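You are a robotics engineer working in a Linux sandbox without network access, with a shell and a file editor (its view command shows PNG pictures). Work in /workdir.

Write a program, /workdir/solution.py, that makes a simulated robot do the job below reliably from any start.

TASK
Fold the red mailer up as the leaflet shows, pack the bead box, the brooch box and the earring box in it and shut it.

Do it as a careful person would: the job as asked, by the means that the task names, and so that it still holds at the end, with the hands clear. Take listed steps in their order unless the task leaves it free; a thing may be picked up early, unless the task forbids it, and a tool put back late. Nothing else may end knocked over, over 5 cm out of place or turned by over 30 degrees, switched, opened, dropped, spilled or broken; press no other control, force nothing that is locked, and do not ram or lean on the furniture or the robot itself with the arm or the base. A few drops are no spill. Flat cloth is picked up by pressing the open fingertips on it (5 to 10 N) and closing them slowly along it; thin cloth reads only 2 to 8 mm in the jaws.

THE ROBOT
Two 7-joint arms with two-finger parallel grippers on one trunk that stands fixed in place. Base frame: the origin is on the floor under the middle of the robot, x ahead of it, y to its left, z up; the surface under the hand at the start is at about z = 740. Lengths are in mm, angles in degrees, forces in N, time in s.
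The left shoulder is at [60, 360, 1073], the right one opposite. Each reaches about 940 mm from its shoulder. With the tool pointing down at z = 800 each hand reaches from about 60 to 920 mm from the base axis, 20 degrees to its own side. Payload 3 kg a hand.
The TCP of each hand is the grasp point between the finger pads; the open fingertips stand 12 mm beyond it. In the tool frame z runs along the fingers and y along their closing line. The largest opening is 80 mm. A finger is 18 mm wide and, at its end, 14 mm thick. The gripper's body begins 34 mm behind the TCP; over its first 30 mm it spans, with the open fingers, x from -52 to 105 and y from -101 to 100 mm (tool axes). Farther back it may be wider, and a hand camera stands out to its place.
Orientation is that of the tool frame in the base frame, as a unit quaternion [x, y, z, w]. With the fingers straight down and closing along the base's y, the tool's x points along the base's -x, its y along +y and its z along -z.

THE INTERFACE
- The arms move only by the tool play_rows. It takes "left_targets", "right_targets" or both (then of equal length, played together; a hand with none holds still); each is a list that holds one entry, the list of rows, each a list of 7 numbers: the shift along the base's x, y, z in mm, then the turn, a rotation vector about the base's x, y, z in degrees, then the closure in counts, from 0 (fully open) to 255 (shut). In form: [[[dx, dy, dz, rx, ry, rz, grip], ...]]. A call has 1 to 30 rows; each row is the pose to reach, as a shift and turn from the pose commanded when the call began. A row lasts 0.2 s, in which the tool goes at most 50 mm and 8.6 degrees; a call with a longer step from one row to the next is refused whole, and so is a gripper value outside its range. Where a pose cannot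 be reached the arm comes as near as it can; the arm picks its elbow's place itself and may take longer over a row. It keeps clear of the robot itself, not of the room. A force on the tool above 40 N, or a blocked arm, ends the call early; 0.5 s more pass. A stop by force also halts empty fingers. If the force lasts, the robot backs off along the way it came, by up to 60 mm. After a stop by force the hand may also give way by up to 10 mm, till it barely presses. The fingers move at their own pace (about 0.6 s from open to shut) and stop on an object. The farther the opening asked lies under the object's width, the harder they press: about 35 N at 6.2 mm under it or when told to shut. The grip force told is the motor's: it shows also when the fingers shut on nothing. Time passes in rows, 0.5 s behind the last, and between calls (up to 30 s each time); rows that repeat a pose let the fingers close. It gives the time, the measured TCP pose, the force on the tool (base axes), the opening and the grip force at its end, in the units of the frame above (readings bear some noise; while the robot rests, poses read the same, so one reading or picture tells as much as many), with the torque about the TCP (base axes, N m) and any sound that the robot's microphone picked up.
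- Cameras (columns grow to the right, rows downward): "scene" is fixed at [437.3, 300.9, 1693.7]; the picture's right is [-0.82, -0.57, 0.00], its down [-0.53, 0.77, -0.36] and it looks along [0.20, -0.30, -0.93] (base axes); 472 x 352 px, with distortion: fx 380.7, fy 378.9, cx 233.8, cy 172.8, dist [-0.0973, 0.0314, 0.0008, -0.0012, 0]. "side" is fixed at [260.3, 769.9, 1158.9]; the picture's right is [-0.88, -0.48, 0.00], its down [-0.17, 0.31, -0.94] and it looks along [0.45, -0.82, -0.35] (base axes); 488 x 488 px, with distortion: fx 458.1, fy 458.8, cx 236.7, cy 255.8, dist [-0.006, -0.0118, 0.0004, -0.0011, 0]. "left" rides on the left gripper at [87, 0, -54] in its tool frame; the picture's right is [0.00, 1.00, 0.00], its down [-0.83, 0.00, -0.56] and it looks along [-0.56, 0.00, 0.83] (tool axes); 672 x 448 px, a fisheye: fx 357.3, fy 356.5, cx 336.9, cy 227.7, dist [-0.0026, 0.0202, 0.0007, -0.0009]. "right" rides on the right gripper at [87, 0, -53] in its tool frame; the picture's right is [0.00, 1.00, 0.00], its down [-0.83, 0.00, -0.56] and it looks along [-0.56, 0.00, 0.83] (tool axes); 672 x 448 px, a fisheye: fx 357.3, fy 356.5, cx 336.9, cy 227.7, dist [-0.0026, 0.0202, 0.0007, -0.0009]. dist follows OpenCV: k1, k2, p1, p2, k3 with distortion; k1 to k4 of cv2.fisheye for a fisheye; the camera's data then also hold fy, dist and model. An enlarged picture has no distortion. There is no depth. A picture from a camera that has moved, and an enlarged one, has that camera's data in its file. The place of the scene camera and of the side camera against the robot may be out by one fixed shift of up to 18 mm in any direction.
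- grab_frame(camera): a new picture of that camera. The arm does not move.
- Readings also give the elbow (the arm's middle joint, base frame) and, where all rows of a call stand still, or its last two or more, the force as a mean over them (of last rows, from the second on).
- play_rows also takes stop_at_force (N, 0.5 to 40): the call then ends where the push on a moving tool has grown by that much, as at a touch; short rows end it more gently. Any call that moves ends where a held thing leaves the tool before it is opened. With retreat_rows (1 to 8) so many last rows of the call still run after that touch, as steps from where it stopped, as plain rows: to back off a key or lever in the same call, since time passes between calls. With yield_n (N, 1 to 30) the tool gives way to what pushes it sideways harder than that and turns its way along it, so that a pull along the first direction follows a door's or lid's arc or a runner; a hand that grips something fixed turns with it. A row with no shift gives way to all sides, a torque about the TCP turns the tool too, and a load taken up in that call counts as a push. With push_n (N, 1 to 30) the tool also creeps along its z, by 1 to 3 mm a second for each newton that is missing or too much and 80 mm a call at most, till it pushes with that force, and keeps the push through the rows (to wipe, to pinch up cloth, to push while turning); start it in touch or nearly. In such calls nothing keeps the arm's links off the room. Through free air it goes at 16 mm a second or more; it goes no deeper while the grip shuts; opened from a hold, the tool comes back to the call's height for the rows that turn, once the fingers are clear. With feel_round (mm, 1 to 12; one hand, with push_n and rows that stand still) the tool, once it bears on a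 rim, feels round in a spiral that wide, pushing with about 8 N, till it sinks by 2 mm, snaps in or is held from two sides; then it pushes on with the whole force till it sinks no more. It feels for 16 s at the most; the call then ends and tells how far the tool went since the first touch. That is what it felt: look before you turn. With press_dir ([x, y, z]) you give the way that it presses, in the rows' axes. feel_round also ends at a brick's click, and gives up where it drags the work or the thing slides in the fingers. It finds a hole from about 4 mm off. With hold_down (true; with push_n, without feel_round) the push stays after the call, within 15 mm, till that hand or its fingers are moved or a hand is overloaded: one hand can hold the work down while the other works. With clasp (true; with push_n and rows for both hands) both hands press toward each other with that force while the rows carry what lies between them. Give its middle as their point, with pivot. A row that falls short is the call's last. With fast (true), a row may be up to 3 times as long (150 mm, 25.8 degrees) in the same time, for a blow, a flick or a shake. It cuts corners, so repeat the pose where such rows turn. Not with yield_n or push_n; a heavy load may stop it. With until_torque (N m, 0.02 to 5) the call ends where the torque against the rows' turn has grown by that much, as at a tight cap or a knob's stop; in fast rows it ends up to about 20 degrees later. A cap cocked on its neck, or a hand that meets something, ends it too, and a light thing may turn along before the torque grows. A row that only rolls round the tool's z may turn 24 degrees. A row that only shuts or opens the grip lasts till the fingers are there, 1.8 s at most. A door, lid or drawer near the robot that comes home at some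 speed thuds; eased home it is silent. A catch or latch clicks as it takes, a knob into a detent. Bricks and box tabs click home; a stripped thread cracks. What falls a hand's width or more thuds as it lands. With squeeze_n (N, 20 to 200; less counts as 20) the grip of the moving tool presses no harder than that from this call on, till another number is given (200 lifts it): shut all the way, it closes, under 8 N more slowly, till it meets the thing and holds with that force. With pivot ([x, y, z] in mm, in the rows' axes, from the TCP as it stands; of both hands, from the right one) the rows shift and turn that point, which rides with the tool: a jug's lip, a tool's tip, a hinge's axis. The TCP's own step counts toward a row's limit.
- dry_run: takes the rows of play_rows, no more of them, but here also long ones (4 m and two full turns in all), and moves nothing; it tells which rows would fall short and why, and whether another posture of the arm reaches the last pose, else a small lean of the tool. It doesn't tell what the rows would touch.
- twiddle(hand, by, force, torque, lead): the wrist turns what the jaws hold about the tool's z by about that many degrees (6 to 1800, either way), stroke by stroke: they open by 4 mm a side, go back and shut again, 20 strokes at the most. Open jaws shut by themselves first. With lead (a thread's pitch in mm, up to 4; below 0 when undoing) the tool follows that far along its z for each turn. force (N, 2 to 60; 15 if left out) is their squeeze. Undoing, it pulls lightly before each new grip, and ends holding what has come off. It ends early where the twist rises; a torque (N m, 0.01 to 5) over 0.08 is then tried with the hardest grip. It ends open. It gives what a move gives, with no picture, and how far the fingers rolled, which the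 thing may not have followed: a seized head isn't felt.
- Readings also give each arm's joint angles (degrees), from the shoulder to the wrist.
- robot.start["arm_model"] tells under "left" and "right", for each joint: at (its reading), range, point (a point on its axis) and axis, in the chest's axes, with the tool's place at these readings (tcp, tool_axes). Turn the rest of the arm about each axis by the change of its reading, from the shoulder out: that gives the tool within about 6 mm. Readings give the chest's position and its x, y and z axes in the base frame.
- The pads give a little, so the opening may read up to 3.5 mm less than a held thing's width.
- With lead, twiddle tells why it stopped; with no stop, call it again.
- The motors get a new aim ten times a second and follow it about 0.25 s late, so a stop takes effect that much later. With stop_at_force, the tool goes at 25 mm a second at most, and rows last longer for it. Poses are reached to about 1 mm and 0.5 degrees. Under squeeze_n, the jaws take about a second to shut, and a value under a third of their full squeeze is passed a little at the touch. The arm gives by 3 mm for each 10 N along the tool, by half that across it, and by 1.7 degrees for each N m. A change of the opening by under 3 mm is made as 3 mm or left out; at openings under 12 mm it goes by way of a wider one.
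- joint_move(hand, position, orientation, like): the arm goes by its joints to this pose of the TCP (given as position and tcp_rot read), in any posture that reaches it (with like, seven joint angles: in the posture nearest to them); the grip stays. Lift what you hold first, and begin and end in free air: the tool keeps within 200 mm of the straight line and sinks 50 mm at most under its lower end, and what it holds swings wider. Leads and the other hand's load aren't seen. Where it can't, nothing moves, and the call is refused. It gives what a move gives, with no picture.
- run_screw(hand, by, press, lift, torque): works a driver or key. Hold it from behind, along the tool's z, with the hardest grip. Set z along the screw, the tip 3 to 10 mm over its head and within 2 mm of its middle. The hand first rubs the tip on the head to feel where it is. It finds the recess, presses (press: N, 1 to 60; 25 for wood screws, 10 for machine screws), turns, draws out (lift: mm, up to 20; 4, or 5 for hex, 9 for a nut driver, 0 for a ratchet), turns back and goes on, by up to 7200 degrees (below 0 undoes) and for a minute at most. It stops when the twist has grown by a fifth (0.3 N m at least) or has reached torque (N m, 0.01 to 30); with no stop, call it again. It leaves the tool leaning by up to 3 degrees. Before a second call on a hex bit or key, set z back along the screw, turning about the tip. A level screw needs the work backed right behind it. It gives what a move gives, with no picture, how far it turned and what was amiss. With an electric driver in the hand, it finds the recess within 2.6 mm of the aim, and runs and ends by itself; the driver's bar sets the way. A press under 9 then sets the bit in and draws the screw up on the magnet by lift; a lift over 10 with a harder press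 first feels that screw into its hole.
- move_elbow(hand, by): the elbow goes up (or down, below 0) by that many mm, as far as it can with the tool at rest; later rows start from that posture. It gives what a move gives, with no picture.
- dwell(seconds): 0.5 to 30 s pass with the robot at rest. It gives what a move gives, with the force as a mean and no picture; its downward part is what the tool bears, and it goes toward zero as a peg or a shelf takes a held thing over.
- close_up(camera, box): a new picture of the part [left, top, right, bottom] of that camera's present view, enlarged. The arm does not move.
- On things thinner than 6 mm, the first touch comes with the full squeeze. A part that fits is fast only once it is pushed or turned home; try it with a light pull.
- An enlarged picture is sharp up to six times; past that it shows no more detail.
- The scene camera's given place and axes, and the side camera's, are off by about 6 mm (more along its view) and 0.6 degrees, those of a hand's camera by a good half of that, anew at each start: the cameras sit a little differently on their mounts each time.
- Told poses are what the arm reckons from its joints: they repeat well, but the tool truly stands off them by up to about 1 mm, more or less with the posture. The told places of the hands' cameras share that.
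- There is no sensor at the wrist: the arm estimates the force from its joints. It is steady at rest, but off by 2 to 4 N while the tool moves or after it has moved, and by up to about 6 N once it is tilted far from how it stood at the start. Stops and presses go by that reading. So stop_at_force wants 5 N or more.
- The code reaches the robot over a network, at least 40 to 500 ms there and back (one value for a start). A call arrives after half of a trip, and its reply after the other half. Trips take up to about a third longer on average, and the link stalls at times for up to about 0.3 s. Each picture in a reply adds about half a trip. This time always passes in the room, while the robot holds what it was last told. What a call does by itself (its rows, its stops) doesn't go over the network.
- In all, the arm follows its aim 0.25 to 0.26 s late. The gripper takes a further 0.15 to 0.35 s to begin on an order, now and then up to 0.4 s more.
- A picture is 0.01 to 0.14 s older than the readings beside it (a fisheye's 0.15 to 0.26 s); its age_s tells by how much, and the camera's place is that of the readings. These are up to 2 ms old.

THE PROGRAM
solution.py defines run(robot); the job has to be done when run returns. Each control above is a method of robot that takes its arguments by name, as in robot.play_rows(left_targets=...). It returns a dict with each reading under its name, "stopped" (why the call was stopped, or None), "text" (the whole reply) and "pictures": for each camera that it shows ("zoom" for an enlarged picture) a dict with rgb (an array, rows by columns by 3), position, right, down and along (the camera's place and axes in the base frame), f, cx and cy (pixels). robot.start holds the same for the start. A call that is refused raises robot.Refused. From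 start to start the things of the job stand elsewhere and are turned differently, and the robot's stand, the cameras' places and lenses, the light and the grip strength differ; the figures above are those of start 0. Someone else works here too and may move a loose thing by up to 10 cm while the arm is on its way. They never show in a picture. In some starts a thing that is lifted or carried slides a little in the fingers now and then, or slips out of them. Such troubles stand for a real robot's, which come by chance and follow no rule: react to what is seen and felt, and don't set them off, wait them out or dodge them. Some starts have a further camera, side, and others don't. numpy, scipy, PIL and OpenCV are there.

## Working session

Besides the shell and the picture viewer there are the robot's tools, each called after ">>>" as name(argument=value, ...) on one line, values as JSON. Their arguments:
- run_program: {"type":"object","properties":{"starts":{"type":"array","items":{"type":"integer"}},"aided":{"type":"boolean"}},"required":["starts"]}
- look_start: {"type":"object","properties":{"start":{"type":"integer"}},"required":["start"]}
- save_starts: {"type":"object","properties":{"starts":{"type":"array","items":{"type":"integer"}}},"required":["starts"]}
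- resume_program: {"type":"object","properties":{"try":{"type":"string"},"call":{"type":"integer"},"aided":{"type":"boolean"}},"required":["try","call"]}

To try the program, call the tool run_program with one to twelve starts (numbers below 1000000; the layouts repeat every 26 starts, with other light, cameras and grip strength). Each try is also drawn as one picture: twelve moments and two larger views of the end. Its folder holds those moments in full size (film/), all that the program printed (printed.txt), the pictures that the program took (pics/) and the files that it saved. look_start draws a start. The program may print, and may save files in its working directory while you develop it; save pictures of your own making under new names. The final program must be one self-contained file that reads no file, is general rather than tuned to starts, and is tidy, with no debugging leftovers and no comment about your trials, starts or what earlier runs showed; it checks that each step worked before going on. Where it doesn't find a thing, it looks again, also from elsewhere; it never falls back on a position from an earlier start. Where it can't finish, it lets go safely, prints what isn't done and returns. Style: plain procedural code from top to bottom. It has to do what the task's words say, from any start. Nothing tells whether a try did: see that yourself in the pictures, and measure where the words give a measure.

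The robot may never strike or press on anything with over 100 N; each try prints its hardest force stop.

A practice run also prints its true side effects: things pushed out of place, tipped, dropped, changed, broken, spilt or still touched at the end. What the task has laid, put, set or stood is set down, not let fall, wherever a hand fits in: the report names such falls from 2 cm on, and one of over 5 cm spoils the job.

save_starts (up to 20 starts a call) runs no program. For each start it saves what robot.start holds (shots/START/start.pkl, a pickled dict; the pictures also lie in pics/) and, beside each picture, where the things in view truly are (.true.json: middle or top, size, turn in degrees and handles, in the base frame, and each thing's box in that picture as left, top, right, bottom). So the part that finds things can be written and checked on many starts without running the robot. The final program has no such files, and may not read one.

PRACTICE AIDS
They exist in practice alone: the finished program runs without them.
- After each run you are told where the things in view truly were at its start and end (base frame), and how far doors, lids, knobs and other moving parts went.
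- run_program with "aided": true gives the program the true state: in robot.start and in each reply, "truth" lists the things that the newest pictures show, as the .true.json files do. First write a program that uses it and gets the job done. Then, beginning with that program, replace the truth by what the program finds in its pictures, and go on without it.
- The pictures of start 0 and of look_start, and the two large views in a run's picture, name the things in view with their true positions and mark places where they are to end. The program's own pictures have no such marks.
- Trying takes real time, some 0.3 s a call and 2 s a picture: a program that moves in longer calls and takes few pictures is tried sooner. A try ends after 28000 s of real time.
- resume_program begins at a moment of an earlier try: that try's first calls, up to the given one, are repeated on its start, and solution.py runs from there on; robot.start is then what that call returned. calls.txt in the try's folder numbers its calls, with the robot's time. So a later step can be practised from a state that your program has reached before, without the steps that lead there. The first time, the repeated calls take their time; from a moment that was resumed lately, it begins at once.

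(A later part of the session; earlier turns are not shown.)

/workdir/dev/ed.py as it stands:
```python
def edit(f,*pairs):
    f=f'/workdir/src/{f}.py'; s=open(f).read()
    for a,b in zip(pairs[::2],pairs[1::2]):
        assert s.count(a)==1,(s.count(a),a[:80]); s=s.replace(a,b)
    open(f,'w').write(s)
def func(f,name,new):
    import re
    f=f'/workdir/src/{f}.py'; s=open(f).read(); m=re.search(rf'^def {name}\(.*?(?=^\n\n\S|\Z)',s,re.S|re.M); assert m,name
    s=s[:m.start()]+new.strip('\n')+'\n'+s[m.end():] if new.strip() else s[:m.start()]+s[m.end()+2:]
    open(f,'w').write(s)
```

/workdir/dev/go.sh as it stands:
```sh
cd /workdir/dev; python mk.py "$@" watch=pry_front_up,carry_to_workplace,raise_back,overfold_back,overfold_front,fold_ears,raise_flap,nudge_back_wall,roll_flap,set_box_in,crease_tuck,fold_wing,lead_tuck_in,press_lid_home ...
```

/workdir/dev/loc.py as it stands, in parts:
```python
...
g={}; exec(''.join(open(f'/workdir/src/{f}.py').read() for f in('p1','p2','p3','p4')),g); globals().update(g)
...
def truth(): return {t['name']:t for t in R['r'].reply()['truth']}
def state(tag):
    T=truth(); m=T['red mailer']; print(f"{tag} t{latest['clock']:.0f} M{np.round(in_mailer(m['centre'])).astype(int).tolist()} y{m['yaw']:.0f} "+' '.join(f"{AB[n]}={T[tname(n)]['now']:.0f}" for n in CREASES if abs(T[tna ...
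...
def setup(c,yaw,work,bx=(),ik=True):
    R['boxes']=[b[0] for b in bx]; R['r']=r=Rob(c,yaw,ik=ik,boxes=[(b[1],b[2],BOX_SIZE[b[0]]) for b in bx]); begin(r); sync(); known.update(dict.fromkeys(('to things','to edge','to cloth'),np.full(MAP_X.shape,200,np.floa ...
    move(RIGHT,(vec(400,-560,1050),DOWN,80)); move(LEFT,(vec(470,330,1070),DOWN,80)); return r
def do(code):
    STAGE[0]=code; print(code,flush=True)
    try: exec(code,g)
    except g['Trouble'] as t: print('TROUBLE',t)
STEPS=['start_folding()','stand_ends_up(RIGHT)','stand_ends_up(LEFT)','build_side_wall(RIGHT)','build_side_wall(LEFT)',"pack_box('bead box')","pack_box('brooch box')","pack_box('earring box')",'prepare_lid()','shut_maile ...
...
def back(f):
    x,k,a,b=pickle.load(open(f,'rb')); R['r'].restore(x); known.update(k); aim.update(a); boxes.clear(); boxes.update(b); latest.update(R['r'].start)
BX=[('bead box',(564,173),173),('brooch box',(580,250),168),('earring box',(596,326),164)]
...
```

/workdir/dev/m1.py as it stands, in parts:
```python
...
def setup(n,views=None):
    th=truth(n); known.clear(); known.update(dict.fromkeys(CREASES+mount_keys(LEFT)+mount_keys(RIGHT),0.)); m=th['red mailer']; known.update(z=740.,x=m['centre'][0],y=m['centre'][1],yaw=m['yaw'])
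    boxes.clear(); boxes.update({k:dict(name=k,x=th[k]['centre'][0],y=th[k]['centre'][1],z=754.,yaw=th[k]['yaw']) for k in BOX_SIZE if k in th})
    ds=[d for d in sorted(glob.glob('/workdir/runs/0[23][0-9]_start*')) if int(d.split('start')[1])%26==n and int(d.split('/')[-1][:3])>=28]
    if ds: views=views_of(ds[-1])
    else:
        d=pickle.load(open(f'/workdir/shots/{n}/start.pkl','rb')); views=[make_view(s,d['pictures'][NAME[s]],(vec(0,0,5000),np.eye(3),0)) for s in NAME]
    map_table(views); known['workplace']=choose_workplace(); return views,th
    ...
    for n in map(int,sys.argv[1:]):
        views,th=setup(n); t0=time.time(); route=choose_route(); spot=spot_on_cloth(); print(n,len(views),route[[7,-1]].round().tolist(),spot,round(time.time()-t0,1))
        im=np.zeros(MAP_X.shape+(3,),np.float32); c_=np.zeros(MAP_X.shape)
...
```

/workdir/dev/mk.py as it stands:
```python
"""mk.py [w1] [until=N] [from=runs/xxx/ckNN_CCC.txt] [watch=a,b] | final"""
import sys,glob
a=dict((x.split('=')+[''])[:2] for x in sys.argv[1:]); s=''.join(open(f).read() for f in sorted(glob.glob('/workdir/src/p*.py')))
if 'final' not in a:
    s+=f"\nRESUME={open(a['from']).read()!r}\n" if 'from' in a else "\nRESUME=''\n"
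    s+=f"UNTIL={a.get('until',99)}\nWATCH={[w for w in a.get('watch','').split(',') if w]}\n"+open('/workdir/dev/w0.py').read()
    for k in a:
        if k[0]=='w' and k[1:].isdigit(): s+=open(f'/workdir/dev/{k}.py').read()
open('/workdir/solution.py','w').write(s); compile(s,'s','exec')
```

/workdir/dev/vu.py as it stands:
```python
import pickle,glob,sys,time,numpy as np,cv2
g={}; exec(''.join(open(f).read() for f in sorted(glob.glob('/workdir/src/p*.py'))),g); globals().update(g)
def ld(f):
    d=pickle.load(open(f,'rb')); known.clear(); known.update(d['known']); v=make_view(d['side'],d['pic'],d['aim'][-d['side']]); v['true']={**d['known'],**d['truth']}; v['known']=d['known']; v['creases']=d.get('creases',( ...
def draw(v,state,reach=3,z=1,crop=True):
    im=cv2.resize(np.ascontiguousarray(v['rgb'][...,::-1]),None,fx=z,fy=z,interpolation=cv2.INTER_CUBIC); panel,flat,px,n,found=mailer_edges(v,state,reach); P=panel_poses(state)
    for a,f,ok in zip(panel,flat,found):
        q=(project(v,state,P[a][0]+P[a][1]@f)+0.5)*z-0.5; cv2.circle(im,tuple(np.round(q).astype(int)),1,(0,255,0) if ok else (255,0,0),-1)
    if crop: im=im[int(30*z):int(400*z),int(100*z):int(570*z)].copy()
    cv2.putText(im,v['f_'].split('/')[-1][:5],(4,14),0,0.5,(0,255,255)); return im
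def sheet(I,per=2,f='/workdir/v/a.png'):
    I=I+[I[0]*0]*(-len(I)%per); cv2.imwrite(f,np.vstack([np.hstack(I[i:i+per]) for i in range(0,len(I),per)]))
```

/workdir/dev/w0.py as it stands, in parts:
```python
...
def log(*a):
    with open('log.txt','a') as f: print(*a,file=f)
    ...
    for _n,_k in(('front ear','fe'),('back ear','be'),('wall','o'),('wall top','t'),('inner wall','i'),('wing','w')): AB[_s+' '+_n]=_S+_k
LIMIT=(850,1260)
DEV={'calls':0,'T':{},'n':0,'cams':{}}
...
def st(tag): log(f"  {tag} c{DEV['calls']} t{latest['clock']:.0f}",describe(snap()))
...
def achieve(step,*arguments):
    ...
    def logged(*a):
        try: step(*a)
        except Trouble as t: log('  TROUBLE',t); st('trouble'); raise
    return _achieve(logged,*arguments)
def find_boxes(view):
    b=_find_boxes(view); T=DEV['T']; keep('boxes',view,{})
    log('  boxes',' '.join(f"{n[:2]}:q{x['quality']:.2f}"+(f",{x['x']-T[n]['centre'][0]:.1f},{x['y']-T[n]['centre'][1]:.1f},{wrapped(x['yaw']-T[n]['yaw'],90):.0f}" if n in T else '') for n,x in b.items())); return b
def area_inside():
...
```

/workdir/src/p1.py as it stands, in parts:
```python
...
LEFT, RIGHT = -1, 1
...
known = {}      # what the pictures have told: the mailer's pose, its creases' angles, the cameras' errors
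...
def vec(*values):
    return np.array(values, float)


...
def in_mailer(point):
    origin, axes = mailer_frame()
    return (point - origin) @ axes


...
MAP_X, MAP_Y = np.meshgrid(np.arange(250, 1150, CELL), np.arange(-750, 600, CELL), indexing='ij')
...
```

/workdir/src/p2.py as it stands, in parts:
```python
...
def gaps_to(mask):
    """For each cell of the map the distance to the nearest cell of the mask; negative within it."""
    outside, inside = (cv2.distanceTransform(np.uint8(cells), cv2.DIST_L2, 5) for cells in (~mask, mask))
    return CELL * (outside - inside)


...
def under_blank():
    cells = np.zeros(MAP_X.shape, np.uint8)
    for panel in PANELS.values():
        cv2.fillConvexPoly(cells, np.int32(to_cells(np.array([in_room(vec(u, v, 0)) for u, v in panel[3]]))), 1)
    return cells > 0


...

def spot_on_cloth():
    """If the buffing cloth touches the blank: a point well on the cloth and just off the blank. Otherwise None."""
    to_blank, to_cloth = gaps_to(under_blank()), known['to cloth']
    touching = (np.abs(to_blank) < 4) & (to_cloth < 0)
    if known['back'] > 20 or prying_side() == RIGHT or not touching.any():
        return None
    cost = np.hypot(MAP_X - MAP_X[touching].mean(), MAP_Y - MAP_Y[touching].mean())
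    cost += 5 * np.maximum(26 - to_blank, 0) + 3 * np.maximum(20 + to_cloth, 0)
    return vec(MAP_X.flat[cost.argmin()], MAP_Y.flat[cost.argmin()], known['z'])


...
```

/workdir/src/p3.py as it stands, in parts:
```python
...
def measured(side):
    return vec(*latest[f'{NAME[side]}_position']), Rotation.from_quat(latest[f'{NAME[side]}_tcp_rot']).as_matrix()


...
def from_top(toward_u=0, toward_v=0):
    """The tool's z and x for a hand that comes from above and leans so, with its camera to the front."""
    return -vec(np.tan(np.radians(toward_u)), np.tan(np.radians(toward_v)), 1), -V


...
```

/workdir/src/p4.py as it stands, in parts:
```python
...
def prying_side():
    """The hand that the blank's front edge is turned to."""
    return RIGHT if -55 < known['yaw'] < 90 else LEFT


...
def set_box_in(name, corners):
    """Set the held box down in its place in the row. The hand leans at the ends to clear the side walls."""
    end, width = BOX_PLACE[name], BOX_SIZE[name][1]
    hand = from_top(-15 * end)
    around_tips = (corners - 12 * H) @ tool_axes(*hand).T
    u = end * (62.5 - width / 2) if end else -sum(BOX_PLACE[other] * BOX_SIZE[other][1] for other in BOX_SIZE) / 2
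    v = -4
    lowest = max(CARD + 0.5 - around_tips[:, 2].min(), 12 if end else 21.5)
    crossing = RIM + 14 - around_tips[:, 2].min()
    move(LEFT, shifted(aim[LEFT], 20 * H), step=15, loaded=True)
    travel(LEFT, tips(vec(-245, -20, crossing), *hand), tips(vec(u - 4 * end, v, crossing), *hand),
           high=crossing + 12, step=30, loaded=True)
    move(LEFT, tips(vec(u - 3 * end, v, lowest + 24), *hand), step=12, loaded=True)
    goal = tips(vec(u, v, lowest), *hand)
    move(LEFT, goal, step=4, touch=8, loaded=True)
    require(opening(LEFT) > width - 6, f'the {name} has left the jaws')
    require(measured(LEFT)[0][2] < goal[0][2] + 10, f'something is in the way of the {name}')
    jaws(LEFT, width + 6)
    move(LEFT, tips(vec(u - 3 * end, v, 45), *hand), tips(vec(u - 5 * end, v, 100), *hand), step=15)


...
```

View /workdir/runs/031_start53/film.png

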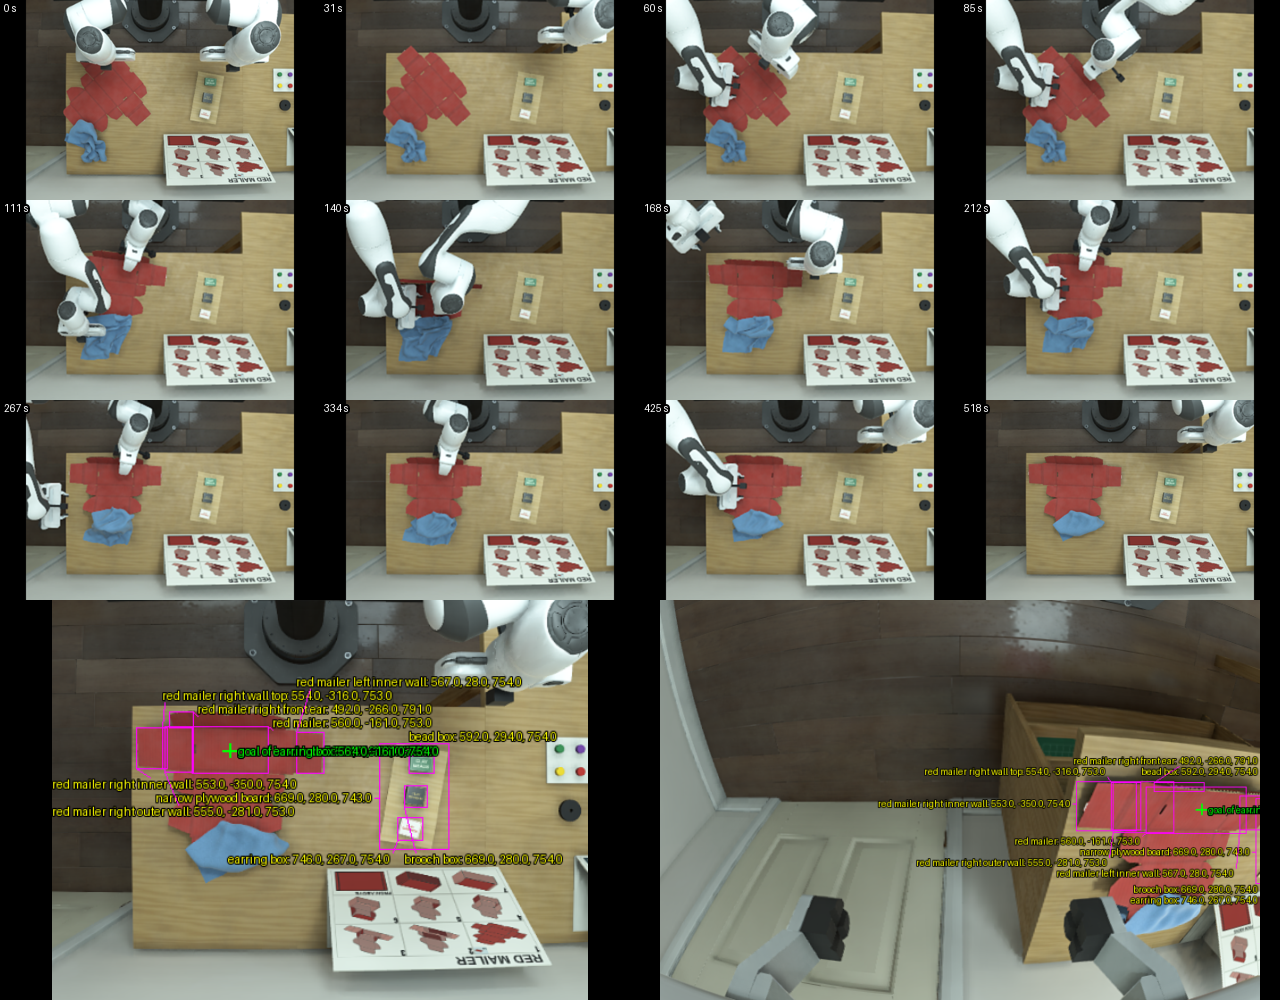

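```bash
cd /workdir/dev; cat > d5.py <<'E'
from loc import *
r=setup((593,-130),-87,(570,-180,-95),BX); back('st5.pkl')
mv=g['move']; last=[None]
def move(side,*a,**k):
    x=mv(side,*a,**k); m=truth()['red mailer']; c=np.r_[m['centre'][:2],m['yaw']]
    if last[0] is not None and np.abs(c-last[0]).max()>0.4: print('    moved',(c-last[0]).round(1),sys._getframe(1).f_code.co_name,sys._getframe(1).f_lineno,np.round(in_mailer(measured(side)[0]+12*measured(side)[1][:,2]),1))
    last[0]=c; return x
g['move']=move
for s in STEPS[5:8]: do(s); state('  ')
E
python d5.py; grep -n "body\|blk" sim.py | head -20; grep -A14 "pack_box" ../runs/030_start35/log.txt | cut -c1-250 | grep -v saw | head -40
```

```text
pack_box('bead box')
    moved [ 1.1 -0.7  0.8] pick_up_box 1249 [-309.  -111.3   -0. ]
    moved [ 0.6 -0.4  0.4] travel 704 [-40.5  -4.   88.2]
    moved [ 0.6 -0.4  0.4] set_box_in 1291 [-44.5  -4.   11.9]
    moved [-0.2  1.7 -0.3] jaws 685 [-44.5  -4.   12. ]
   [[-46.0, -4.8, 10.7], [-385.4, -99.7, 8.0], [-469.9, -100.3, 8.0]]
   t39 M[0, 4, 1] y-92 F=87 B=84 Lfe=89 Lbe=89 Lo=90 Lt=90 Li=90 Rfe=89 Rbe=89 Ro=90 Rt=90 Ri=90
pack_box('brooch box')
    moved [ 1.  -0.2  0.6] pick_up_box 1249 [-385.  -100.2   -0. ]
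    moved [ 0.5 -0.1  0.3] travel 704 [35.5 -4.  89.4]
   ! move jaws hit {'left inner wall/left body': 0.9}
   [[-46.2, -3.3, 10.7], [40.3, -4.9, 10.7], [-468.7, -105.9, 8.0]]
   t72 M[0, 7, 1] y-91 F=86 B=84 Lfe=89 Lbe=89 Lo=90 Lt=90 Li=90 Rfe=89 Rbe=89 Ro=90 Rt=90 Ri=90
pack_box('earring box')
    moved [0.5 0.3 0.3] pick_up_box 1249 [-468.5 -106.7    0. ]
   [[-47.3, -2.4, 10.7], [39.2, -2.0, 10.7], [-5.3, -4.8, 10.7]]
   t105 M[-1, 9, 1] y-90 F=86 B=84 Lfe=89 Lbe=89 Lo=90 Lt=90 Li=90 Rfe=89 Rbe=89 Ro=90 Rt=90 Ri=90
23:HAND={'body':box(-22,22,-101,101,-34,-40)+box(-31,31,-100,100,-45,-100),'blk':box(-52,-28,-19,19,-43,-85),
44:        def body(p):
46:            x=f'<body name="{n}"'+(f' pos="{c[0]/1000} {c[1]/1000} {(740+T/2)/1000}" euler="0 0 {yaw}"><freejoint/>' if par is None else
49:            return x+''.join(body(q) for q in PAN if q[1]==n)+'</body>'
50:        w=body(PAN[0])
53:            w+=f'<body name="{h}0" gravcomp="1"><inertial pos="0 0 0" mass="0.5" diaginertia=".003 .003 .003"/>'+''.join(f'<joint name="{h}{i}" type="slide" axis="{a}" stiffness="6700" damping="130"/>' for i,a in enumerate(('1 0 0','0 1 0','0 0 1')))
54:            w+=f'<joint name="{h}b" type="ball" stiffness="34" damping="0.7"/><body name="{h}" gravcomp="1"><inertial pos="0 0 0" mass="0.5" diaginertia=".003 .003 .003"/><joint name="{h}z" type="slide" axis="0 0 1" stiffness="6700" damping="130"/>'
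56:            for sg in(1,-1): w+=f'<body name="{h}f{sg}" gravcomp="1"><joint name="{h}f{sg}" type="slide" axis="0 {sg} 0" damping="60" armature="0.2"/>'+mesh(f'{h} finger{sg}',[(x,y*sg,z) for x,y,z in FING],ct+' mass="0.05"')+''.join(f'<geom name="{h} pad{sg}{x}{z}" type="sphere" size="0.002" pos="{x/1000} {sg*0.0017} {z/1000}" mass="0.001" {ct}/>' for x in(-7,7) for z in(-4,10))+'</body>'
57:            w+='</body></body>'
59:            w+=f'<body name="box{i}" pos="{p[0]/1000} {p[1]/1000} 0.748" euler="0 0 {a}"><freejoint/>'+mesh(f'box{i}',box(-sz[0]/2,sz[0]/2,-sz[1]/2,sz[1]/2,-8,8),'mass="0.025"')+'</body>'
64:        <worldbody><geom name="table" type="plane" size="2 2 .1" pos="0 0 0.74"/>{w}</worldbody><equality>{eq}</equality><actuator>{act}</actuator></mujoco>'''
98:            if any(k in a+b for k in(' body',' blk',' cam',' rod',' wrist')):
102:        Q=[CLOUD@s.d.body(h).xmat.reshape(3,3).T+s.d.body(h).xpos*1000 for h in('left','right')]
108:            b=d.body(h); r[h+'_position']=b.xpos*1000; r[h+'_tcp_rot']=b.xquat[[1,2,3,0]].copy(); r[h+'_ft_force']=s.force(h)
110:        b=d.body('base'); R=b.xmat.reshape(3,3)
137:                for h in s.cmd: s.cmd[h]=(s.d.body(h).xpos*1000,s.cmd[h][1]); s.aim(h,*s.cmd[h])
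151:        b=s.d.body('base'); Rb=b.xmat.reshape(3,3); yaw=np.degrees(np.arctan2(Rb[1,0],Rb[0,0])); Rm=Rot.from_euler('z',yaw,degrees=True).as_matrix(); c=A([*b.xpos[:2]*1000,740])+Rm@A(focus,float)
156:                bb=s.d.body(s.m.geom(name).bodyid[0]); Q=(P@bb.xmat.reshape(3,3).T+bb.xpos*1000-c)@A([rt,-up,eye]).T*k+[n/2,n/2,0]; hull=ConvexHull(Q)
157:                col=A((60,60,200) if name in s.names or name=='base' else (60,160,60) if name.startswith('box') else (90,90,90) if 'finger' in name or 'cam' in name or 'blk' in name else (220,190,150) if 'left' in name else (170,220,220))
6 pack_box ('bead box',) c277 t552
  boxes ea:q1.00,0.2,1.8,-0 br:q0.98,0.1,0.4,1 be:q0.92,0.7,0.4,0
  boxes ea:q0.92,0.5,3.4,-0 br:q0.84,0.4,1.4,0 be:q1.00,1.0,1.3,-0
  set_box_in c291 t579 M0.2,0.1,-0.3 F=90 B=89 Lfe=90 Lbe=89 Lo=90 Lt=81 Li=99 Rt=80
  area 2853.0 be:[-45.8, -3.6, 10.4]y89 ea:[-511.3, 3.3, 13.4]y76 br:[-434.8, -9.9, 13.4]y80 M0.2,0.1,-0.3 F=90 B=89 Lfe=90 Lo=90 Lt=81 Li=99 Rt=80
7 pack_box ('earring box',) c294 t581
  boxes ea:q0.85,0.1,0.2,-1 br:q0.92,0.4,-0.5,0
  boxes ea:q0.84,0.7,0.4,-0 br:q0.94,1.0,-0.7,1
  set_box_in c308 t608 M0.0,0.4,-0.1 F=90 B=89 Lt=81 Rfe=90 Rbe=90 Ro=90 Rt=80 Ri=99
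  area 5337.0 be:[-44.8, -3.6, 10.4]y89 ea:[43.3, -3.4, 10.4]y-90 br:[-434.8, -9.9, 13.4]y80 M0.2,0.4,-0.2 F=90 B=89 Lfe=90 Lo=90 Lt=81 Li=99 Rt=80
8 pack_box ('brooch box',) c311 t611
  boxes br:q0.83,-0.2,-0.3,1
  boxes br:q0.97,0.2,0.2,-0
  boxes br:q0.98,0.2,0.8,-0
  set_box_in c327 t638 M0.2,0.4,-0.2 F=90 B=89 Lo=90 Lt=81 Li=99 Rt=80 Ri=99
  area 7398.0 be:[-44.8, -3.6, 10.4]y89 ea:[43.3, -3.4, 10.4]y-90 br:[-2.8, -2.1, 10.4]y-90 M0.2,0.4,-0.2 F=90 B=89 Lfe=90 Lo=90 Lt=81 Li=99 Rt=80
9 shut_mailer () c330 t641
  look l  c333 t644 M0.1,0.4,0.1 Lfe=90 Lo=90 Lt=81 Rfe=90 Rbe=90 Ro=90 Rt=80 Ri=99
  look l  c340 t659 M0.6,-0.3,-0.0 F=90 B=89 Lfe=90 Li=98 Rfe=90 Rbe=90 Ro=90 Rt=80 Ri=99
  crease_tuck c348 t685 M-1.3,-0.1,-0.4 F=90 B=90 tuck=44 Rfe=90 Rbe=90 Ro=90 Rt=80 Ri=99
  fold_wing c355 t709 M-1.3,-0.1,-0.4 F=90 B=90 Lbe=90 Lt=81 Lw=95 Rfe=90 Rbe=90 Ro=90 Rt=80 Ri=100
  look l tuck,Lw c359 t716 M-1.3,-0.1,-0.4 F=90 B=90 Lfe=90 Li=98 Rfe=90 Rbe=90 Ro=90 Rt=80 Ri=100
```

```bash
cd /workdir/runs; ls 031_start53/pics | head -30; ls 031_start39/*.pkl; cat > /tmp/a.py <<'E'
import cv2,numpy as np,glob
d='/workdir/runs/031_start53/pics/'
fs=sorted(glob.glob(d+'*zoom.png'))[:4]+sorted(glob.glob(d+'*right.png'))[2:7]
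print(fs)
I=[cv2.resize(cv2.imread(f),(600,600) if 'zoom' in f else (672,448)) for f in fs]
top=np.hstack(I[:3]); bot=np.hstack([cv2.resize(i,(600,400)) for i in (I[4],I[7],cv2.imread(sorted(glob.glob('/workdir/runs/031_start39/pics/*left.png'))[1]))])
cv2.imwrite('/workdir/v/a.png',np.vstack([top,bot]))
E
python /tmp/a.py
```

```text
000_left.json
000_left.png
000_right.json
000_right.png
000_scene.json
000_scene.png
000_side.json
000_side.png
002_left.json
002_left.png
004_right.json
004_right.png
014_left.json
014_left.png
016_left.json
016_left.png
020_right.json
020_right.png
023_right.json
023_right.png
025_right.json
025_right.png
026_scene.json
026_scene.png
027_zoom.json
027_zoom.png
035_left.json
035_left.png
036_zoom.json
036_zoom.png
031_start39/v0004_boxes.pkl
031_start39/v0031_look.pkl
031_start39/v0054_look.pkl
031_start39/v0074_look.pkl
['/workdir/runs/031_start53/pics/027_zoom.png', '/workdir/runs/031_start53/pics/036_zoom.png', '/workdir/runs/031_start53/pics/053_zoom.png', '/workdir/runs/031_start53/pics/069_zoom.png', '/workdir/runs/031_start53/pics/020_right.png', '/workdir/runs/031_start53/pics/023_right.png', '/workdir/runs/031_start53/pics/025_right.png', '/workdir/runs/031_start53/pics/074_right.png', '/workdir/runs/031_start53/pics/099_right.png']
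```

View /workdir/v/a.png

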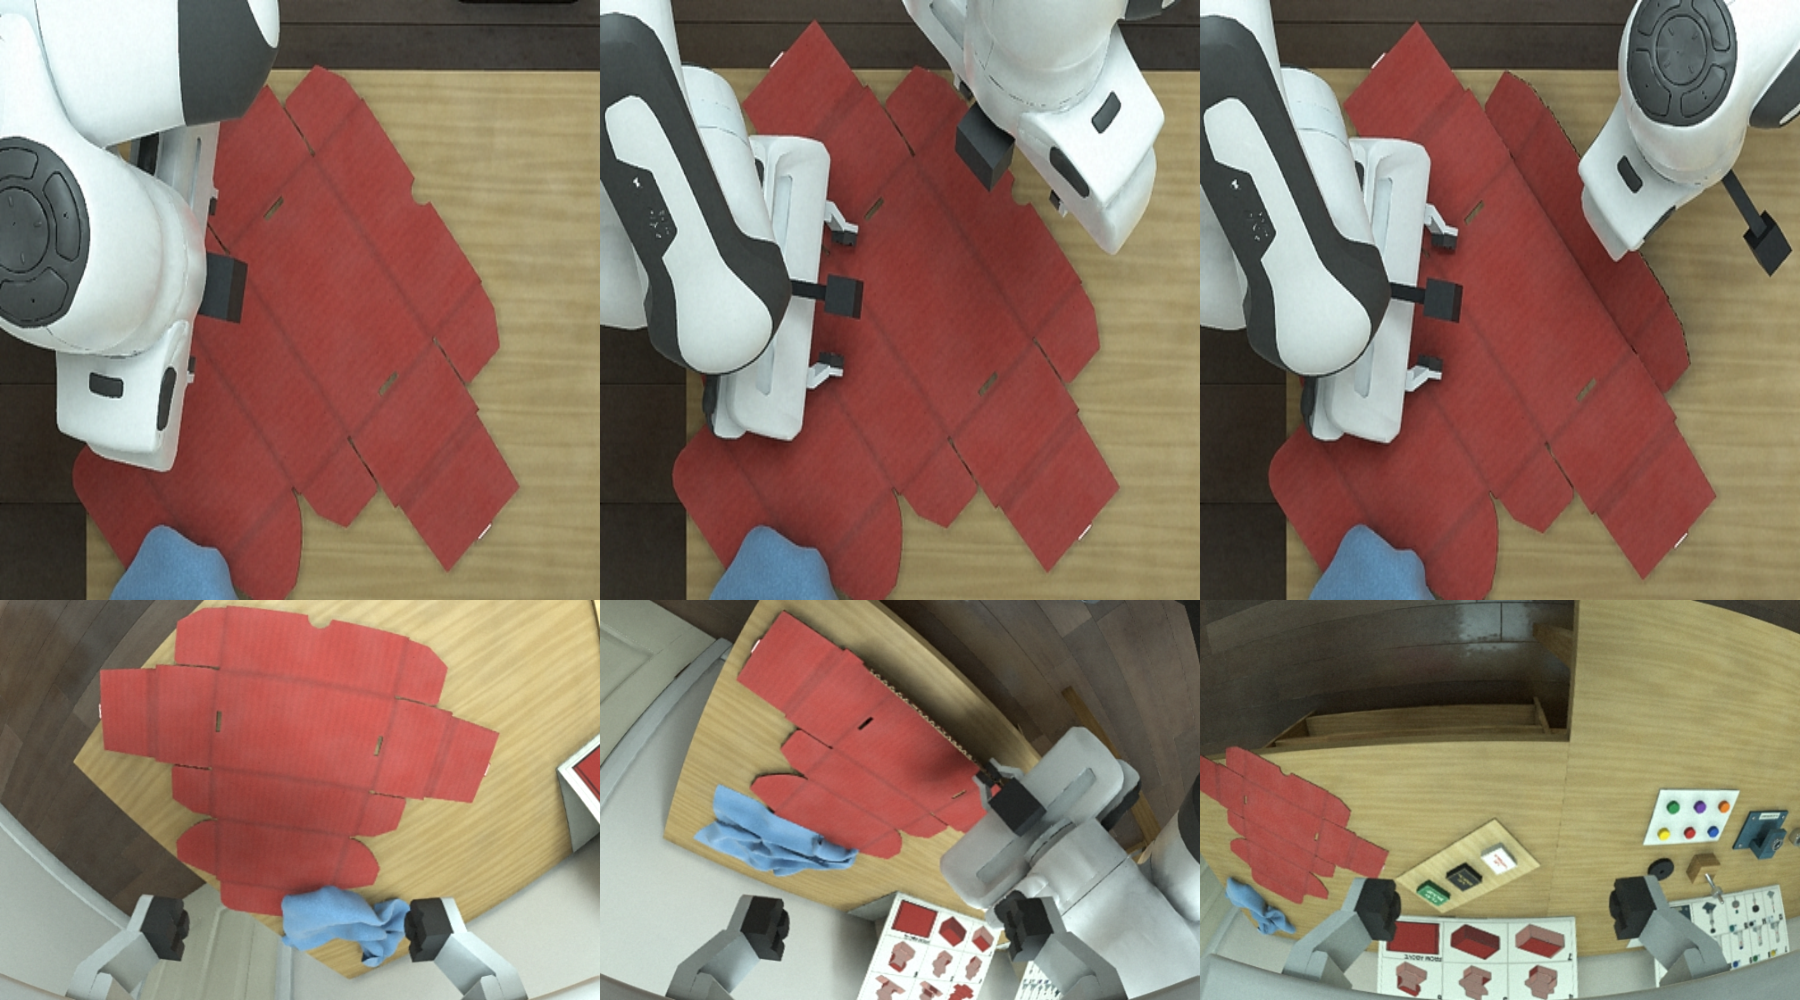

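```bash
cd /workdir/dev; cat > e16.py <<'E'
from ed import *
func('p2','spot_on_cloth','''
def spot_on_cloth():
    """If the buffing cloth laps over the flat blank: a point well on the cloth, at that place. Otherwise None."""
    lapping = (gaps_to(under_blank()) < 4) & (known['to cloth'] < 0)
    if known['back'] > 20 or prying_side() == RIGHT or not lapping.any():
        return None
    cost = np.hypot(MAP_X - MAP_X[lapping].mean(), MAP_Y - MAP_Y[lapping].mean())
    cost += 3 * np.maximum(20 + known['to cloth'], 0)
    return vec(MAP_X.flat[cost.argmin()], MAP_Y.flat[cost.argmin()], known['z'])
''')
edit('p4',"hand = from_top(-15 * end)","hand = from_top(-14 * end)")
E
python e16.py; sed -i "s/int(d.split('\/')\[-1\]\[:3\])>=28/int(d.split('\/')[-1][:3])>=28/" m1.py; python m1.py 1 5 25 13; python - <<'E'
s=open('w0.py').read()
s=s.replace("        except Trouble as t: log('  TROUBLE',t); st('trouble'); raise\n","        except Trouble as t:\n            log('  TROUBLE',t); st('trouble'); DEV['tr',i]=DEV.get(('tr',i),0)+1\n            if DEV['tr',i]>=(1 if i==1 and known['to cloth'][under_blank()].min()<25 else 3): log('GUARD'); raise StopIteration\n            raise\n")
s=s.replace("LIMIT=(850,1260)","LIMIT=(700,1080)")
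open('w0.py','w').write(s)
E
sh go.sh w2
```

```text
1 7 [[462.0, -66.0, -116.0], [555.0, -165.0, -92.0]] [ 811. -321.  740.] 0.2
5 7 [[520.0, -160.0, -113.0], [565.0, -185.0, -95.0]] [ 817. -387.  740.] 0.1
25 7 [[531.0, -214.0, -114.0], [555.0, -250.0, -95.0]] [ 817. -444.  740.] 0.1
13 7 [[647.0, -214.0, -108.0], [615.0, -185.0, -95.0]] None 0.1
1352
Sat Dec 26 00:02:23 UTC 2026
```

View /workdir/v/a.png

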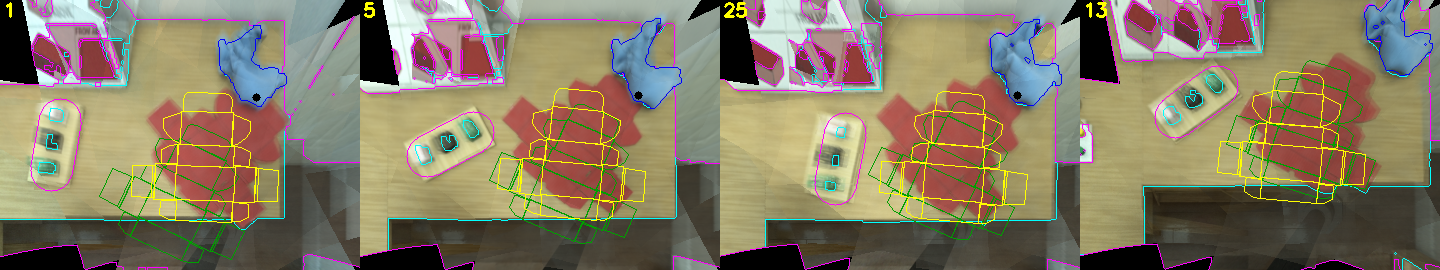

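>>> run_program(starts=[79,65,76,62], aided=true)

```text
start 79: the program ran to its end; ended at 205 s after 104 calls; force stops 0; side effects: buffing cloth was pushed out of place; order box back is still touched; order box right side is still touched; picture: runs/032_start79/film.png
truly, at the start (base frame, mm): red mailer middle [610.0, -168.0, 742.0], turned -139.0 degrees; bead box middle [592.0, 294.0, 754.0], turned 85.0 degrees; red mailer inside top [613.0, -171.0, 743.0], turned -139.0 degrees; brooch box middle [669.0, 280.0, 754.0], turned 80.0 degrees; earring box middle [746.0, 266.0, 754.0], turned 75.0 degrees; red mailer left outer wall middle [700.0, -89.0, 742.0], turned to -0.0 degrees (shut 90.0, open 0.0); red mailer back wall middle [665.0, -231.0, 742.0], turned to 0.1 degrees (shut 90.0, open 0.0); red mailer left back ear middle [745.0, -159.0, 742.0], turned to -0.0 degrees (shut 90.0, open 0.0); red mailer left wall top middle [727.0, -66.0, 742.0], turned to -0.0 degrees (shut 90.0, open 0.0); red mailer front wall middle [556.0, -106.0, 742.0], turned to -0.0 degrees (shut 90.0, open 0.0); red mailer left front ear middle [637.0, -36.0, 742.0], turned to -0.0 degrees (shut 90.0, open 0.0); red mailer left inner wall middle [752.0, -44.0, 742.0], turned to -0.0 degrees (shut 90.0, open 0.0); red mailer lid middle [719.0, -292.0, 743.0], turned to 0.0 degrees (shut 90.0, open 0.0); red mailer left lid wing middle [794.0, -226.0, 743.0], turned to -0.0 degrees (shut 90.0, open 0.0); red mailer right outer wall middle [520.0, -247.0, 742.0], turned to -0.1 degrees (shut 90.0, open 0.0); red mailer right back ear middle [583.0, -300.0, 742.0], turned to -0.0 degrees (shut 90.0, open 0.0)
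truly, at the end (base frame, mm): red mailer middle [620.0, -133.0, 741.0], turned -112.0 degrees; bead box middle [592.0, 294.0, 754.0], turned 85.0 degrees; red mailer inside top [624.0, -135.0, 743.0], turned -112.0 degrees; brooch box middle [669.0, 280.0, 754.0], turned 80.0 degrees; earring box middle [746.0, 266.0, 754.0], turned 75.0 degrees; red mailer right outer wall middle [574.0, -244.0, 741.0], turned to 0.0 degrees (shut 90.0, open 0.0); red mailer right back ear middle [654.0, -264.0, 742.0], turned to 1.3 degrees (shut 90.0, open 0.0); red mailer right wall top middle [561.0, -276.0, 742.0], turned to 0.3 degrees (shut 90.0, open 0.0); red mailer back wall middle [697.0, -165.0, 742.0], turned to 0.3 degrees (shut 90.0, open 0.0); red mailer right front ear middle [512.0, -205.0, 764.0], turned to -0.3 degrees (shut 90.0, open 0.0); red mailer right inner wall middle [548.0, -307.0, 742.0], turned to 0.2 degrees (shut 90.0, open 0.0); red mailer front wall middle [553.0, -105.0, 764.0], turned to 47.4 degrees (shut 90.0, open 0.0); red mailer right lid wing middle [733.0, -288.0, 748.0], turned to 1.2 degrees (shut 90.0, open 0.0); red mailer lid middle [772.0, -196.0, 748.0], turned to 6.2 degrees (shut 90.0, open 0.0); red mailer left back ear middle [736.0, -65.0, 742.0], turned to 1.1 degrees (shut 90.0, open 0.0); red mailer left outer wall middle [666.0, -22.0, 742.0], turned to 0.1 degrees (shut 90.0, open 0.0)
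truly, parts that move: red mailer left outer wall turns from 90 (shut) to 0 (open) degrees: -0 at the start, -0 to 2 on the way, 0.1 at the end; red mailer back wall turns from 90 (shut) to 0 (open) degrees: 0.1 at the start, -0.1 to 74.7 on the way, 0.3 at the end; red mailer left back ear turns from 90 (shut) to 0 (open) degrees: -0 at the start, -0 to 1.6 on the way, 1.1 at the end; red mailer left wall top turns from 90 (shut) to 0 (open) degrees: -0 at the start, -0 to 0.5 on the way, 0.5 at the end; red mailer front wall turns from 90 (shut) to 0 (open) degrees: -0 at the start, -0 to 87.9 on the way, 47.4 at the end; red mailer left front ear turns from 90 (shut) to 0 (open) degrees: -0 at the start, -0 to -0 on the way, 0 at the end; red mailer left inner wall turns from 90 (shut) to 0 (open) degrees: -0 at the start, -0 to 0.3 on the way, 0.3 at the end; red mailer lid turns from 90 (shut) to 0 (open) degrees: 0 at the start, -1.2 to 6.2 on the way, 6.2 at the end
Trouble: the back wall did not come up.

start 65: the program ran to its end; ended at 782 s after 391 calls; force stops 0; side effects: none; picture: runs/032_start65/film.png
truly, at the start (base frame, mm): red mailer middle [679.0, -242.0, 741.0], turned -121.0 degrees; bead box middle [846.0, 38.0, 754.0], turned -138.0 degrees; red mailer inside top [683.0, -244.0, 743.0], turned -121.0 degrees; brooch box middle [799.0, 101.0, 754.0], turned -143.0 degrees; earring box middle [752.0, 163.0, 754.0], turned -148.0 degrees; red mailer right front ear middle [554.0, -293.0, 741.0], turned to -0.0 degrees (shut 90.0, open 0.0); red mailer right outer wall middle [618.0, -345.0, 741.0], turned to -0.0 degrees (shut 90.0, open 0.0); red mailer front wall middle [608.0, -200.0, 741.0], turned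 to 0.0 degrees (shut 90.0, open 0.0); red mailer right wall top middle [600.0, -375.0, 741.0], turned to -0.0 degrees (shut 90.0, open 0.0); red mailer right back ear middle [694.0, -376.0, 741.0], turned to 0.0 degrees (shut 90.0, open 0.0); red mailer right inner wall middle [583.0, -405.0, 741.0], turned to -0.0 degrees (shut 90.0, open 0.0); red mailer back wall middle [751.0, -285.0, 741.0], turned to -0.0 degrees (shut 90.0, open 0.0); red mailer left front ear middle [664.0, -108.0, 741.0], turned to -0.0 degrees (shut 90.0, open 0.0); red mailer left outer wall middle [740.0, -139.0, 741.0], turned to -0.0 degrees (shut 90.0, open 0.0); narrow plywood board middle [799.0, 101.0, 743.0], turned -143.0 degrees; red mailer right lid wing middle [769.0, -412.0, 741.0], turned to 0.0 degrees (shut 90.0, open 0.0)
truly, at the end (base frame, mm): red mailer middle [622.0, -173.0, 741.0], turned -95.0 degrees; bead box middle [846.0, 38.0, 754.0], turned -138.0 degrees; red mailer inside top [626.0, -173.0, 743.0], turned -95.0 degrees; brooch box middle [799.0, 101.0, 754.0], turned -143.0 degrees; earring box middle [752.0, 163.0, 754.0], turned -148.0 degrees; red mailer left lid wing middle [701.0, -79.0, 853.0], turned to 0.2 degrees (shut 90.0, open 0.0); red mailer left inner wall middle [638.0, 15.0, 743.0], turned to 0.8 degrees (shut 90.0, open 0.0); red mailer left wall top middle [635.0, -19.0, 742.0], turned to 0.8 degrees (shut 90.0, open 0.0); red mailer right inner wall middle [614.0, -272.0, 806.0], turned to 72.5 degrees (shut 90.0, open 0.0); red mailer left front ear middle [597.0, -83.0, 774.0], turned to 82.5 degrees (shut 90.0, open 0.0); red mailer right lid wing middle [684.0, -279.0, 853.0], turned to 0.5 degrees (shut 90.0, open 0.0); red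 mailer right wall top middle [611.0, -301.0, 794.0], turned to 39.1 degrees (shut 90.0, open 0.0); red mailer left back ear middle [665.0, -87.0, 775.0], turned to 77.7 degrees (shut 90.0, open 0.0); red mailer left outer wall middle [632.0, -54.0, 742.0], turned to 0.5 degrees (shut 90.0, open 0.0); red mailer tuck flap middle [706.0, -180.0, 929.0], turned to 0.7 degrees (shut 90.0, open 0.0); red mailer right front ear middle [582.0, -258.0, 774.0], turned to 81.2 degrees (shut 90.0, open 0.0)
truly, parts that move: red mailer right front ear turns from 90 (shut) to 0 (open) degrees: -0 at the start, -9.8 to 131.4 on the way, 81.2 at the end; red mailer right outer wall turns from 90 (shut) to 0 (open) degrees: -0 at the start, -0.9 to 90.4 on the way, 50.4 at the end; red mailer front wall turns from 90 (shut) to 0 (open) degrees: 0 at the start, 0 to 141.2 on the way, 83.9 at the end; red mailer right wall top turns from 90 (shut) to 0 (open) degrees: -0 at the start, -0.5 to 71.2 on the way, 39.1 at the end; red mailer right back ear turns from 90 (shut) to 0 (open) degrees: 0 at the start, -12.3 to 132.6 on the way, 78 at the end; red mailer right inner wall turns from 90 (shut) to 0 (open) degrees: -0 at the start, -0 to 122.3 on the way, 72.5 at the end; red mailer back wall turns from 90 (shut) to 0 (open) degrees: -0 at the start, -0 to 142.1 on the way, 79.7 at the end; red mailer left front ear turns from 90 (shut) to 0 (open) degrees: -0 at the start, -9.8 to 140.1 on the way, 82.5 at the end
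Trouble: the right wall did not lock.
Trouble: the right wall did not lock.

start 76: the program ran to its end; ended at 825 s after 353 calls; force stops 0; side effects: none; picture: runs/032_start76/film.png
truly, at the start (base frame, mm): red mailer middle [682.0, -206.0, 741.0], turned -129.0 degrees; bead box middle [711.0, 175.0, 754.0], turned 62.0 degrees; red mailer inside top [685.0, -208.0, 743.0], turned -129.0 degrees; brooch box middle [776.0, 132.0, 754.0], turned 57.0 degrees; earring box middle [841.0, 90.0, 754.0], turned 52.0 degrees; red mailer right outer wall middle [607.0, -300.0, 741.0], turned to -0.0 degrees (shut 90.0, open 0.0); red mailer right wall top middle [585.0, -327.0, 741.0], turned to -0.0 degrees (shut 90.0, open 0.0); red mailer right inner wall middle [564.0, -353.0, 741.0], turned to -0.0 degrees (shut 90.0, open 0.0); red mailer right front ear middle [551.0, -239.0, 741.0], turned to -0.0 degrees (shut 90.0, open 0.0); red mailer right back ear middle [678.0, -341.0, 741.0], turned to 0.0 degrees (shut 90.0, open 0.0); red mailer front wall middle [617.0, -154.0, 741.0], turned to 0.0 degrees (shut 90.0, open 0.0); red mailer back wall middle [747.0, -258.0, 741.0], turned to -0.0 degrees (shut 90.0, open 0.0); red mailer right lid wing middle [748.0, -387.0, 741.0], turned to 0.0 degrees (shut 90.0, open 0.0); red mailer lid middle [810.0, -308.0, 741.0], turned to -0.0 degrees (shut 90.0, open 0.0); red mailer left outer wall middle [756.0, -112.0, 741.0], turned to -0.0 degrees (shut 90.0, open 0.0); red mailer left front ear middle [685.0, -71.0, 741.0], turned to -0.0 degrees (shut 90.0, open 0.0)
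truly, at the end (base frame, mm): red mailer middle [624.0, -164.0, 741.0], turned -95.0 degrees; bead box middle [626.0, -119.0, 751.0], turned -5.0 degrees; red mailer inside top [628.0, -165.0, 743.0], turned -95.0 degrees; brooch box middle [618.0, -205.0, 751.0], turned 86.0 degrees; earring box middle [603.0, 130.0, 748.0], turned 52.0 degrees; narrow plywood board middle [777.0, 132.0, 743.0], turned 57.0 degrees; red mailer left wall top middle [632.0, -79.0, 805.0], turned to 90.0 degrees (shut 90.0, open 0.0); red mailer left front ear middle [604.0, -77.0, 772.0], turned to 89.4 degrees (shut 90.0, open 0.0); red mailer left outer wall middle [633.0, -76.0, 773.0], turned to 89.6 degrees (shut 90.0, open 0.0); red mailer left lid wing middle [685.0, -70.0, 854.0], turned to 1.4 degrees (shut 90.0, open 0.0); red mailer left inner wall middle [632.0, -83.0, 774.0], turned to 89.4 degrees (shut 90.0, open 0.0); red mailer left back ear middle [661.0, -82.0, 772.0], turned to 89.4 degrees (shut 90.0, open 0.0); red mailer front wall middle [573.0, -160.0, 773.0], turned to 90.0 degrees (shut 90.0, open 0.0); red mailer lid middle [677.0, -169.0, 854.0], turned to 0.5 degrees (shut 90.0, open 0.0); red mailer back wall middle [676.0, -169.0, 773.0], turned to 89.3 degrees (shut 90.0, open 0.0); red mailer tuck flap middle [677.0, -169.0, 932.0], turned to 0.8 degrees (shut 90.0, open 0.0)
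truly, parts that move: red mailer right outer wall turns from 90 (shut) to 0 (open) degrees: -0 at the start, -1.4 to 90.4 on the way, 89.6 at the end; red mailer right wall top turns from 90 (shut) to 0 (open) degrees: -0 at the start, -0.5 to 90.1 on the way, 90 at the end; red mailer right inner wall turns from 90 (shut) to 0 (open) degrees: -0 at the start, -0 to 111 on the way, 89.4 at the end; red mailer right front ear turns from 90 (shut) to 0 (open) degrees: -0 at the start, -9.8 to 129.7 on the way, 89.4 at the end; red mailer right back ear turns from 90 (shut) to 0 (open) degrees: 0 at the start, -14.2 to 134.8 on the way, 89.4 at the end; red mailer front wall turns from 90 (shut) to 0 (open) degrees: 0 at the start, 0 to 141.2 on the way, 90 at the end; red mailer back wall turns from 90 (shut) to 0 (open) degrees: -0 at the start, -0 to 143 on the way, 89.3 at the end; red mailer right lid wing turns from 90 (shut) to 0 (open) degrees: 0 at the start, 0 to 0.7 on the way, 0.5 at the end
Trouble: the earring box is no longer where it was.
Trouble: the earring box is no longer where it was.

start 62: the program ran to its end; ended at 139 s after 72 calls; force stops 1, the hardest at 40 N; side effects: order box is still touched; order box front is still touched; order box back is still touched; picture: runs/032_start62/film.png
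truly, at the start (base frame, mm): red mailer middle [616.0, -138.0, 741.0], turned -35.0 degrees; bead box middle [698.0, 197.0, 754.0], turned -76.0 degrees; red mailer inside top [618.0, -135.0, 743.0], turned -35.0 degrees; brooch box middle [621.0, 184.0, 754.0], turned -80.0 degrees; earring box middle [544.0, 171.0, 754.0], turned -85.0 degrees; red mailer right front ear middle [657.0, -267.0, 741.0], turned to -0.0 degrees (shut 90.0, open 0.0); red mailer right outer wall middle [714.0, -207.0, 741.0], turned to -0.0 degrees (shut 90.0, open 0.0); red mailer front wall middle [568.0, -206.0, 741.0], turned to 0.0 degrees (shut 90.0, open 0.0); red mailer right wall top middle [742.0, -228.0, 741.0], turned to 0.0 degrees (shut 90.0, open 0.0); red mailer right inner wall middle [770.0, -247.0, 741.0], turned to 0.0 degrees (shut 90.0, open 0.0); narrow plywood board middle [621.0, 184.0, 743.0], turned -80.0 degrees; red mailer right back ear middle [751.0, -134.0, 741.0], turned to 0.0 degrees (shut 90.0, open 0.0); red mailer left lid wing middle [628.0, 54.0, 741.0], turned to 0.0 degrees (shut 90.0, open 0.0); red mailer back wall middle [664.0, -70.0, 741.0], turned to -0.0 degrees (shut 90.0, open 0.0); red mailer left front ear middle [481.0, -143.0, 741.0], turned to -0.0 degrees (shut 90.0, open 0.0); blue cloth middle [886.0, -287.0, 757.0], its own corners [[946.0, -304.0, 741.0], [970.0, -202.0, 746.0], [815.0, -325.0, 743.0], [875.0, -408.0, 741.0]], 29% lying open
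truly, at the end (base frame, mm): red mailer middle [582.0, -161.0, 741.0], turned -92.0 degrees; bead box middle [698.0, 197.0, 754.0], turned -76.0 degrees; red mailer inside top [586.0, -161.0, 743.0], turned -92.0 degrees; brooch box middle [621.0, 184.0, 754.0], turned -80.0 degrees; earring box middle [544.0, 171.0, 754.0], turned -85.0 degrees; red mailer front wall middle [519.0, -159.0, 770.0], turned to 68.0 degrees (shut 90.0, open 0.0); red mailer right back ear middle [659.0, -271.0, 742.0], turned to 0.5 degrees (shut 90.0, open 0.0); red mailer back wall middle [665.0, -164.0, 741.0], turned to -0.0 degrees (shut 90.0, open 0.0); red mailer left front ear middle [523.0, -51.0, 769.0], turned to 0.0 degrees (shut 90.0, open 0.0); red mailer right outer wall middle [577.0, -281.0, 742.0], turned to 0.0 degrees (shut 90.0, open 0.0); red mailer right lid wing middle [742.0, -267.0, 742.0], turned to 0.6 degrees (shut 90.0, open 0.0); red mailer right wall top middle [576.0, -316.0, 742.0], turned to -0.0 degrees (shut 90.0, open 0.0); red mailer lid middle [746.0, -167.0, 742.0], turned to 0.0 degrees (shut 90.0, open 0.0); red mailer left outer wall middle [586.0, -41.0, 742.0], turned to 0.2 degrees (shut 90.0, open 0.0); red mailer right front ear middle [515.0, -266.0, 769.0], turned to 0.0 degrees (shut 90.0, open 0.0); red mailer right inner wall middle [575.0, -350.0, 742.0], turned to -0.0 degrees (shut 90.0, open 0.0)
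truly, parts that move: red mailer right front ear turns from 90 (shut) to 0 (open) degrees: -0 at the start, -0 to -0 on the way, 0 at the end; red mailer right outer wall turns from 90 (shut) to 0 (open) degrees: -0 at the start, -0 to 0.7 on the way, 0 at the end; red mailer front wall turns from 90 (shut) to 0 (open) degrees: 0 at the start, 0 to 68.8 on the way, 68 at the end; red mailer right wall top turns from 90 (shut) to 0 (open) degrees: 0 at the start, 0 to 0 on the way, -0 at the end; red mailer right inner wall turns from 90 (shut) to 0 (open) degrees: 0 at the start, 0 to 0 on the way, -0 at the end; red mailer right back ear turns from 90 (shut) to 0 (open) degrees: 0 at the start, 0 to 0.5 on the way, 0.5 at the end; red mailer left lid wing turns from 90 (shut) to 0 (open) degrees: 0 at the start, 0 to 0.1 on the way, 0.1 at the end; red mailer back wall turns from 90 (shut) to 0 (open) degrees: -0 at the start, -0 to 4.2 on the way, -0 at the end
```

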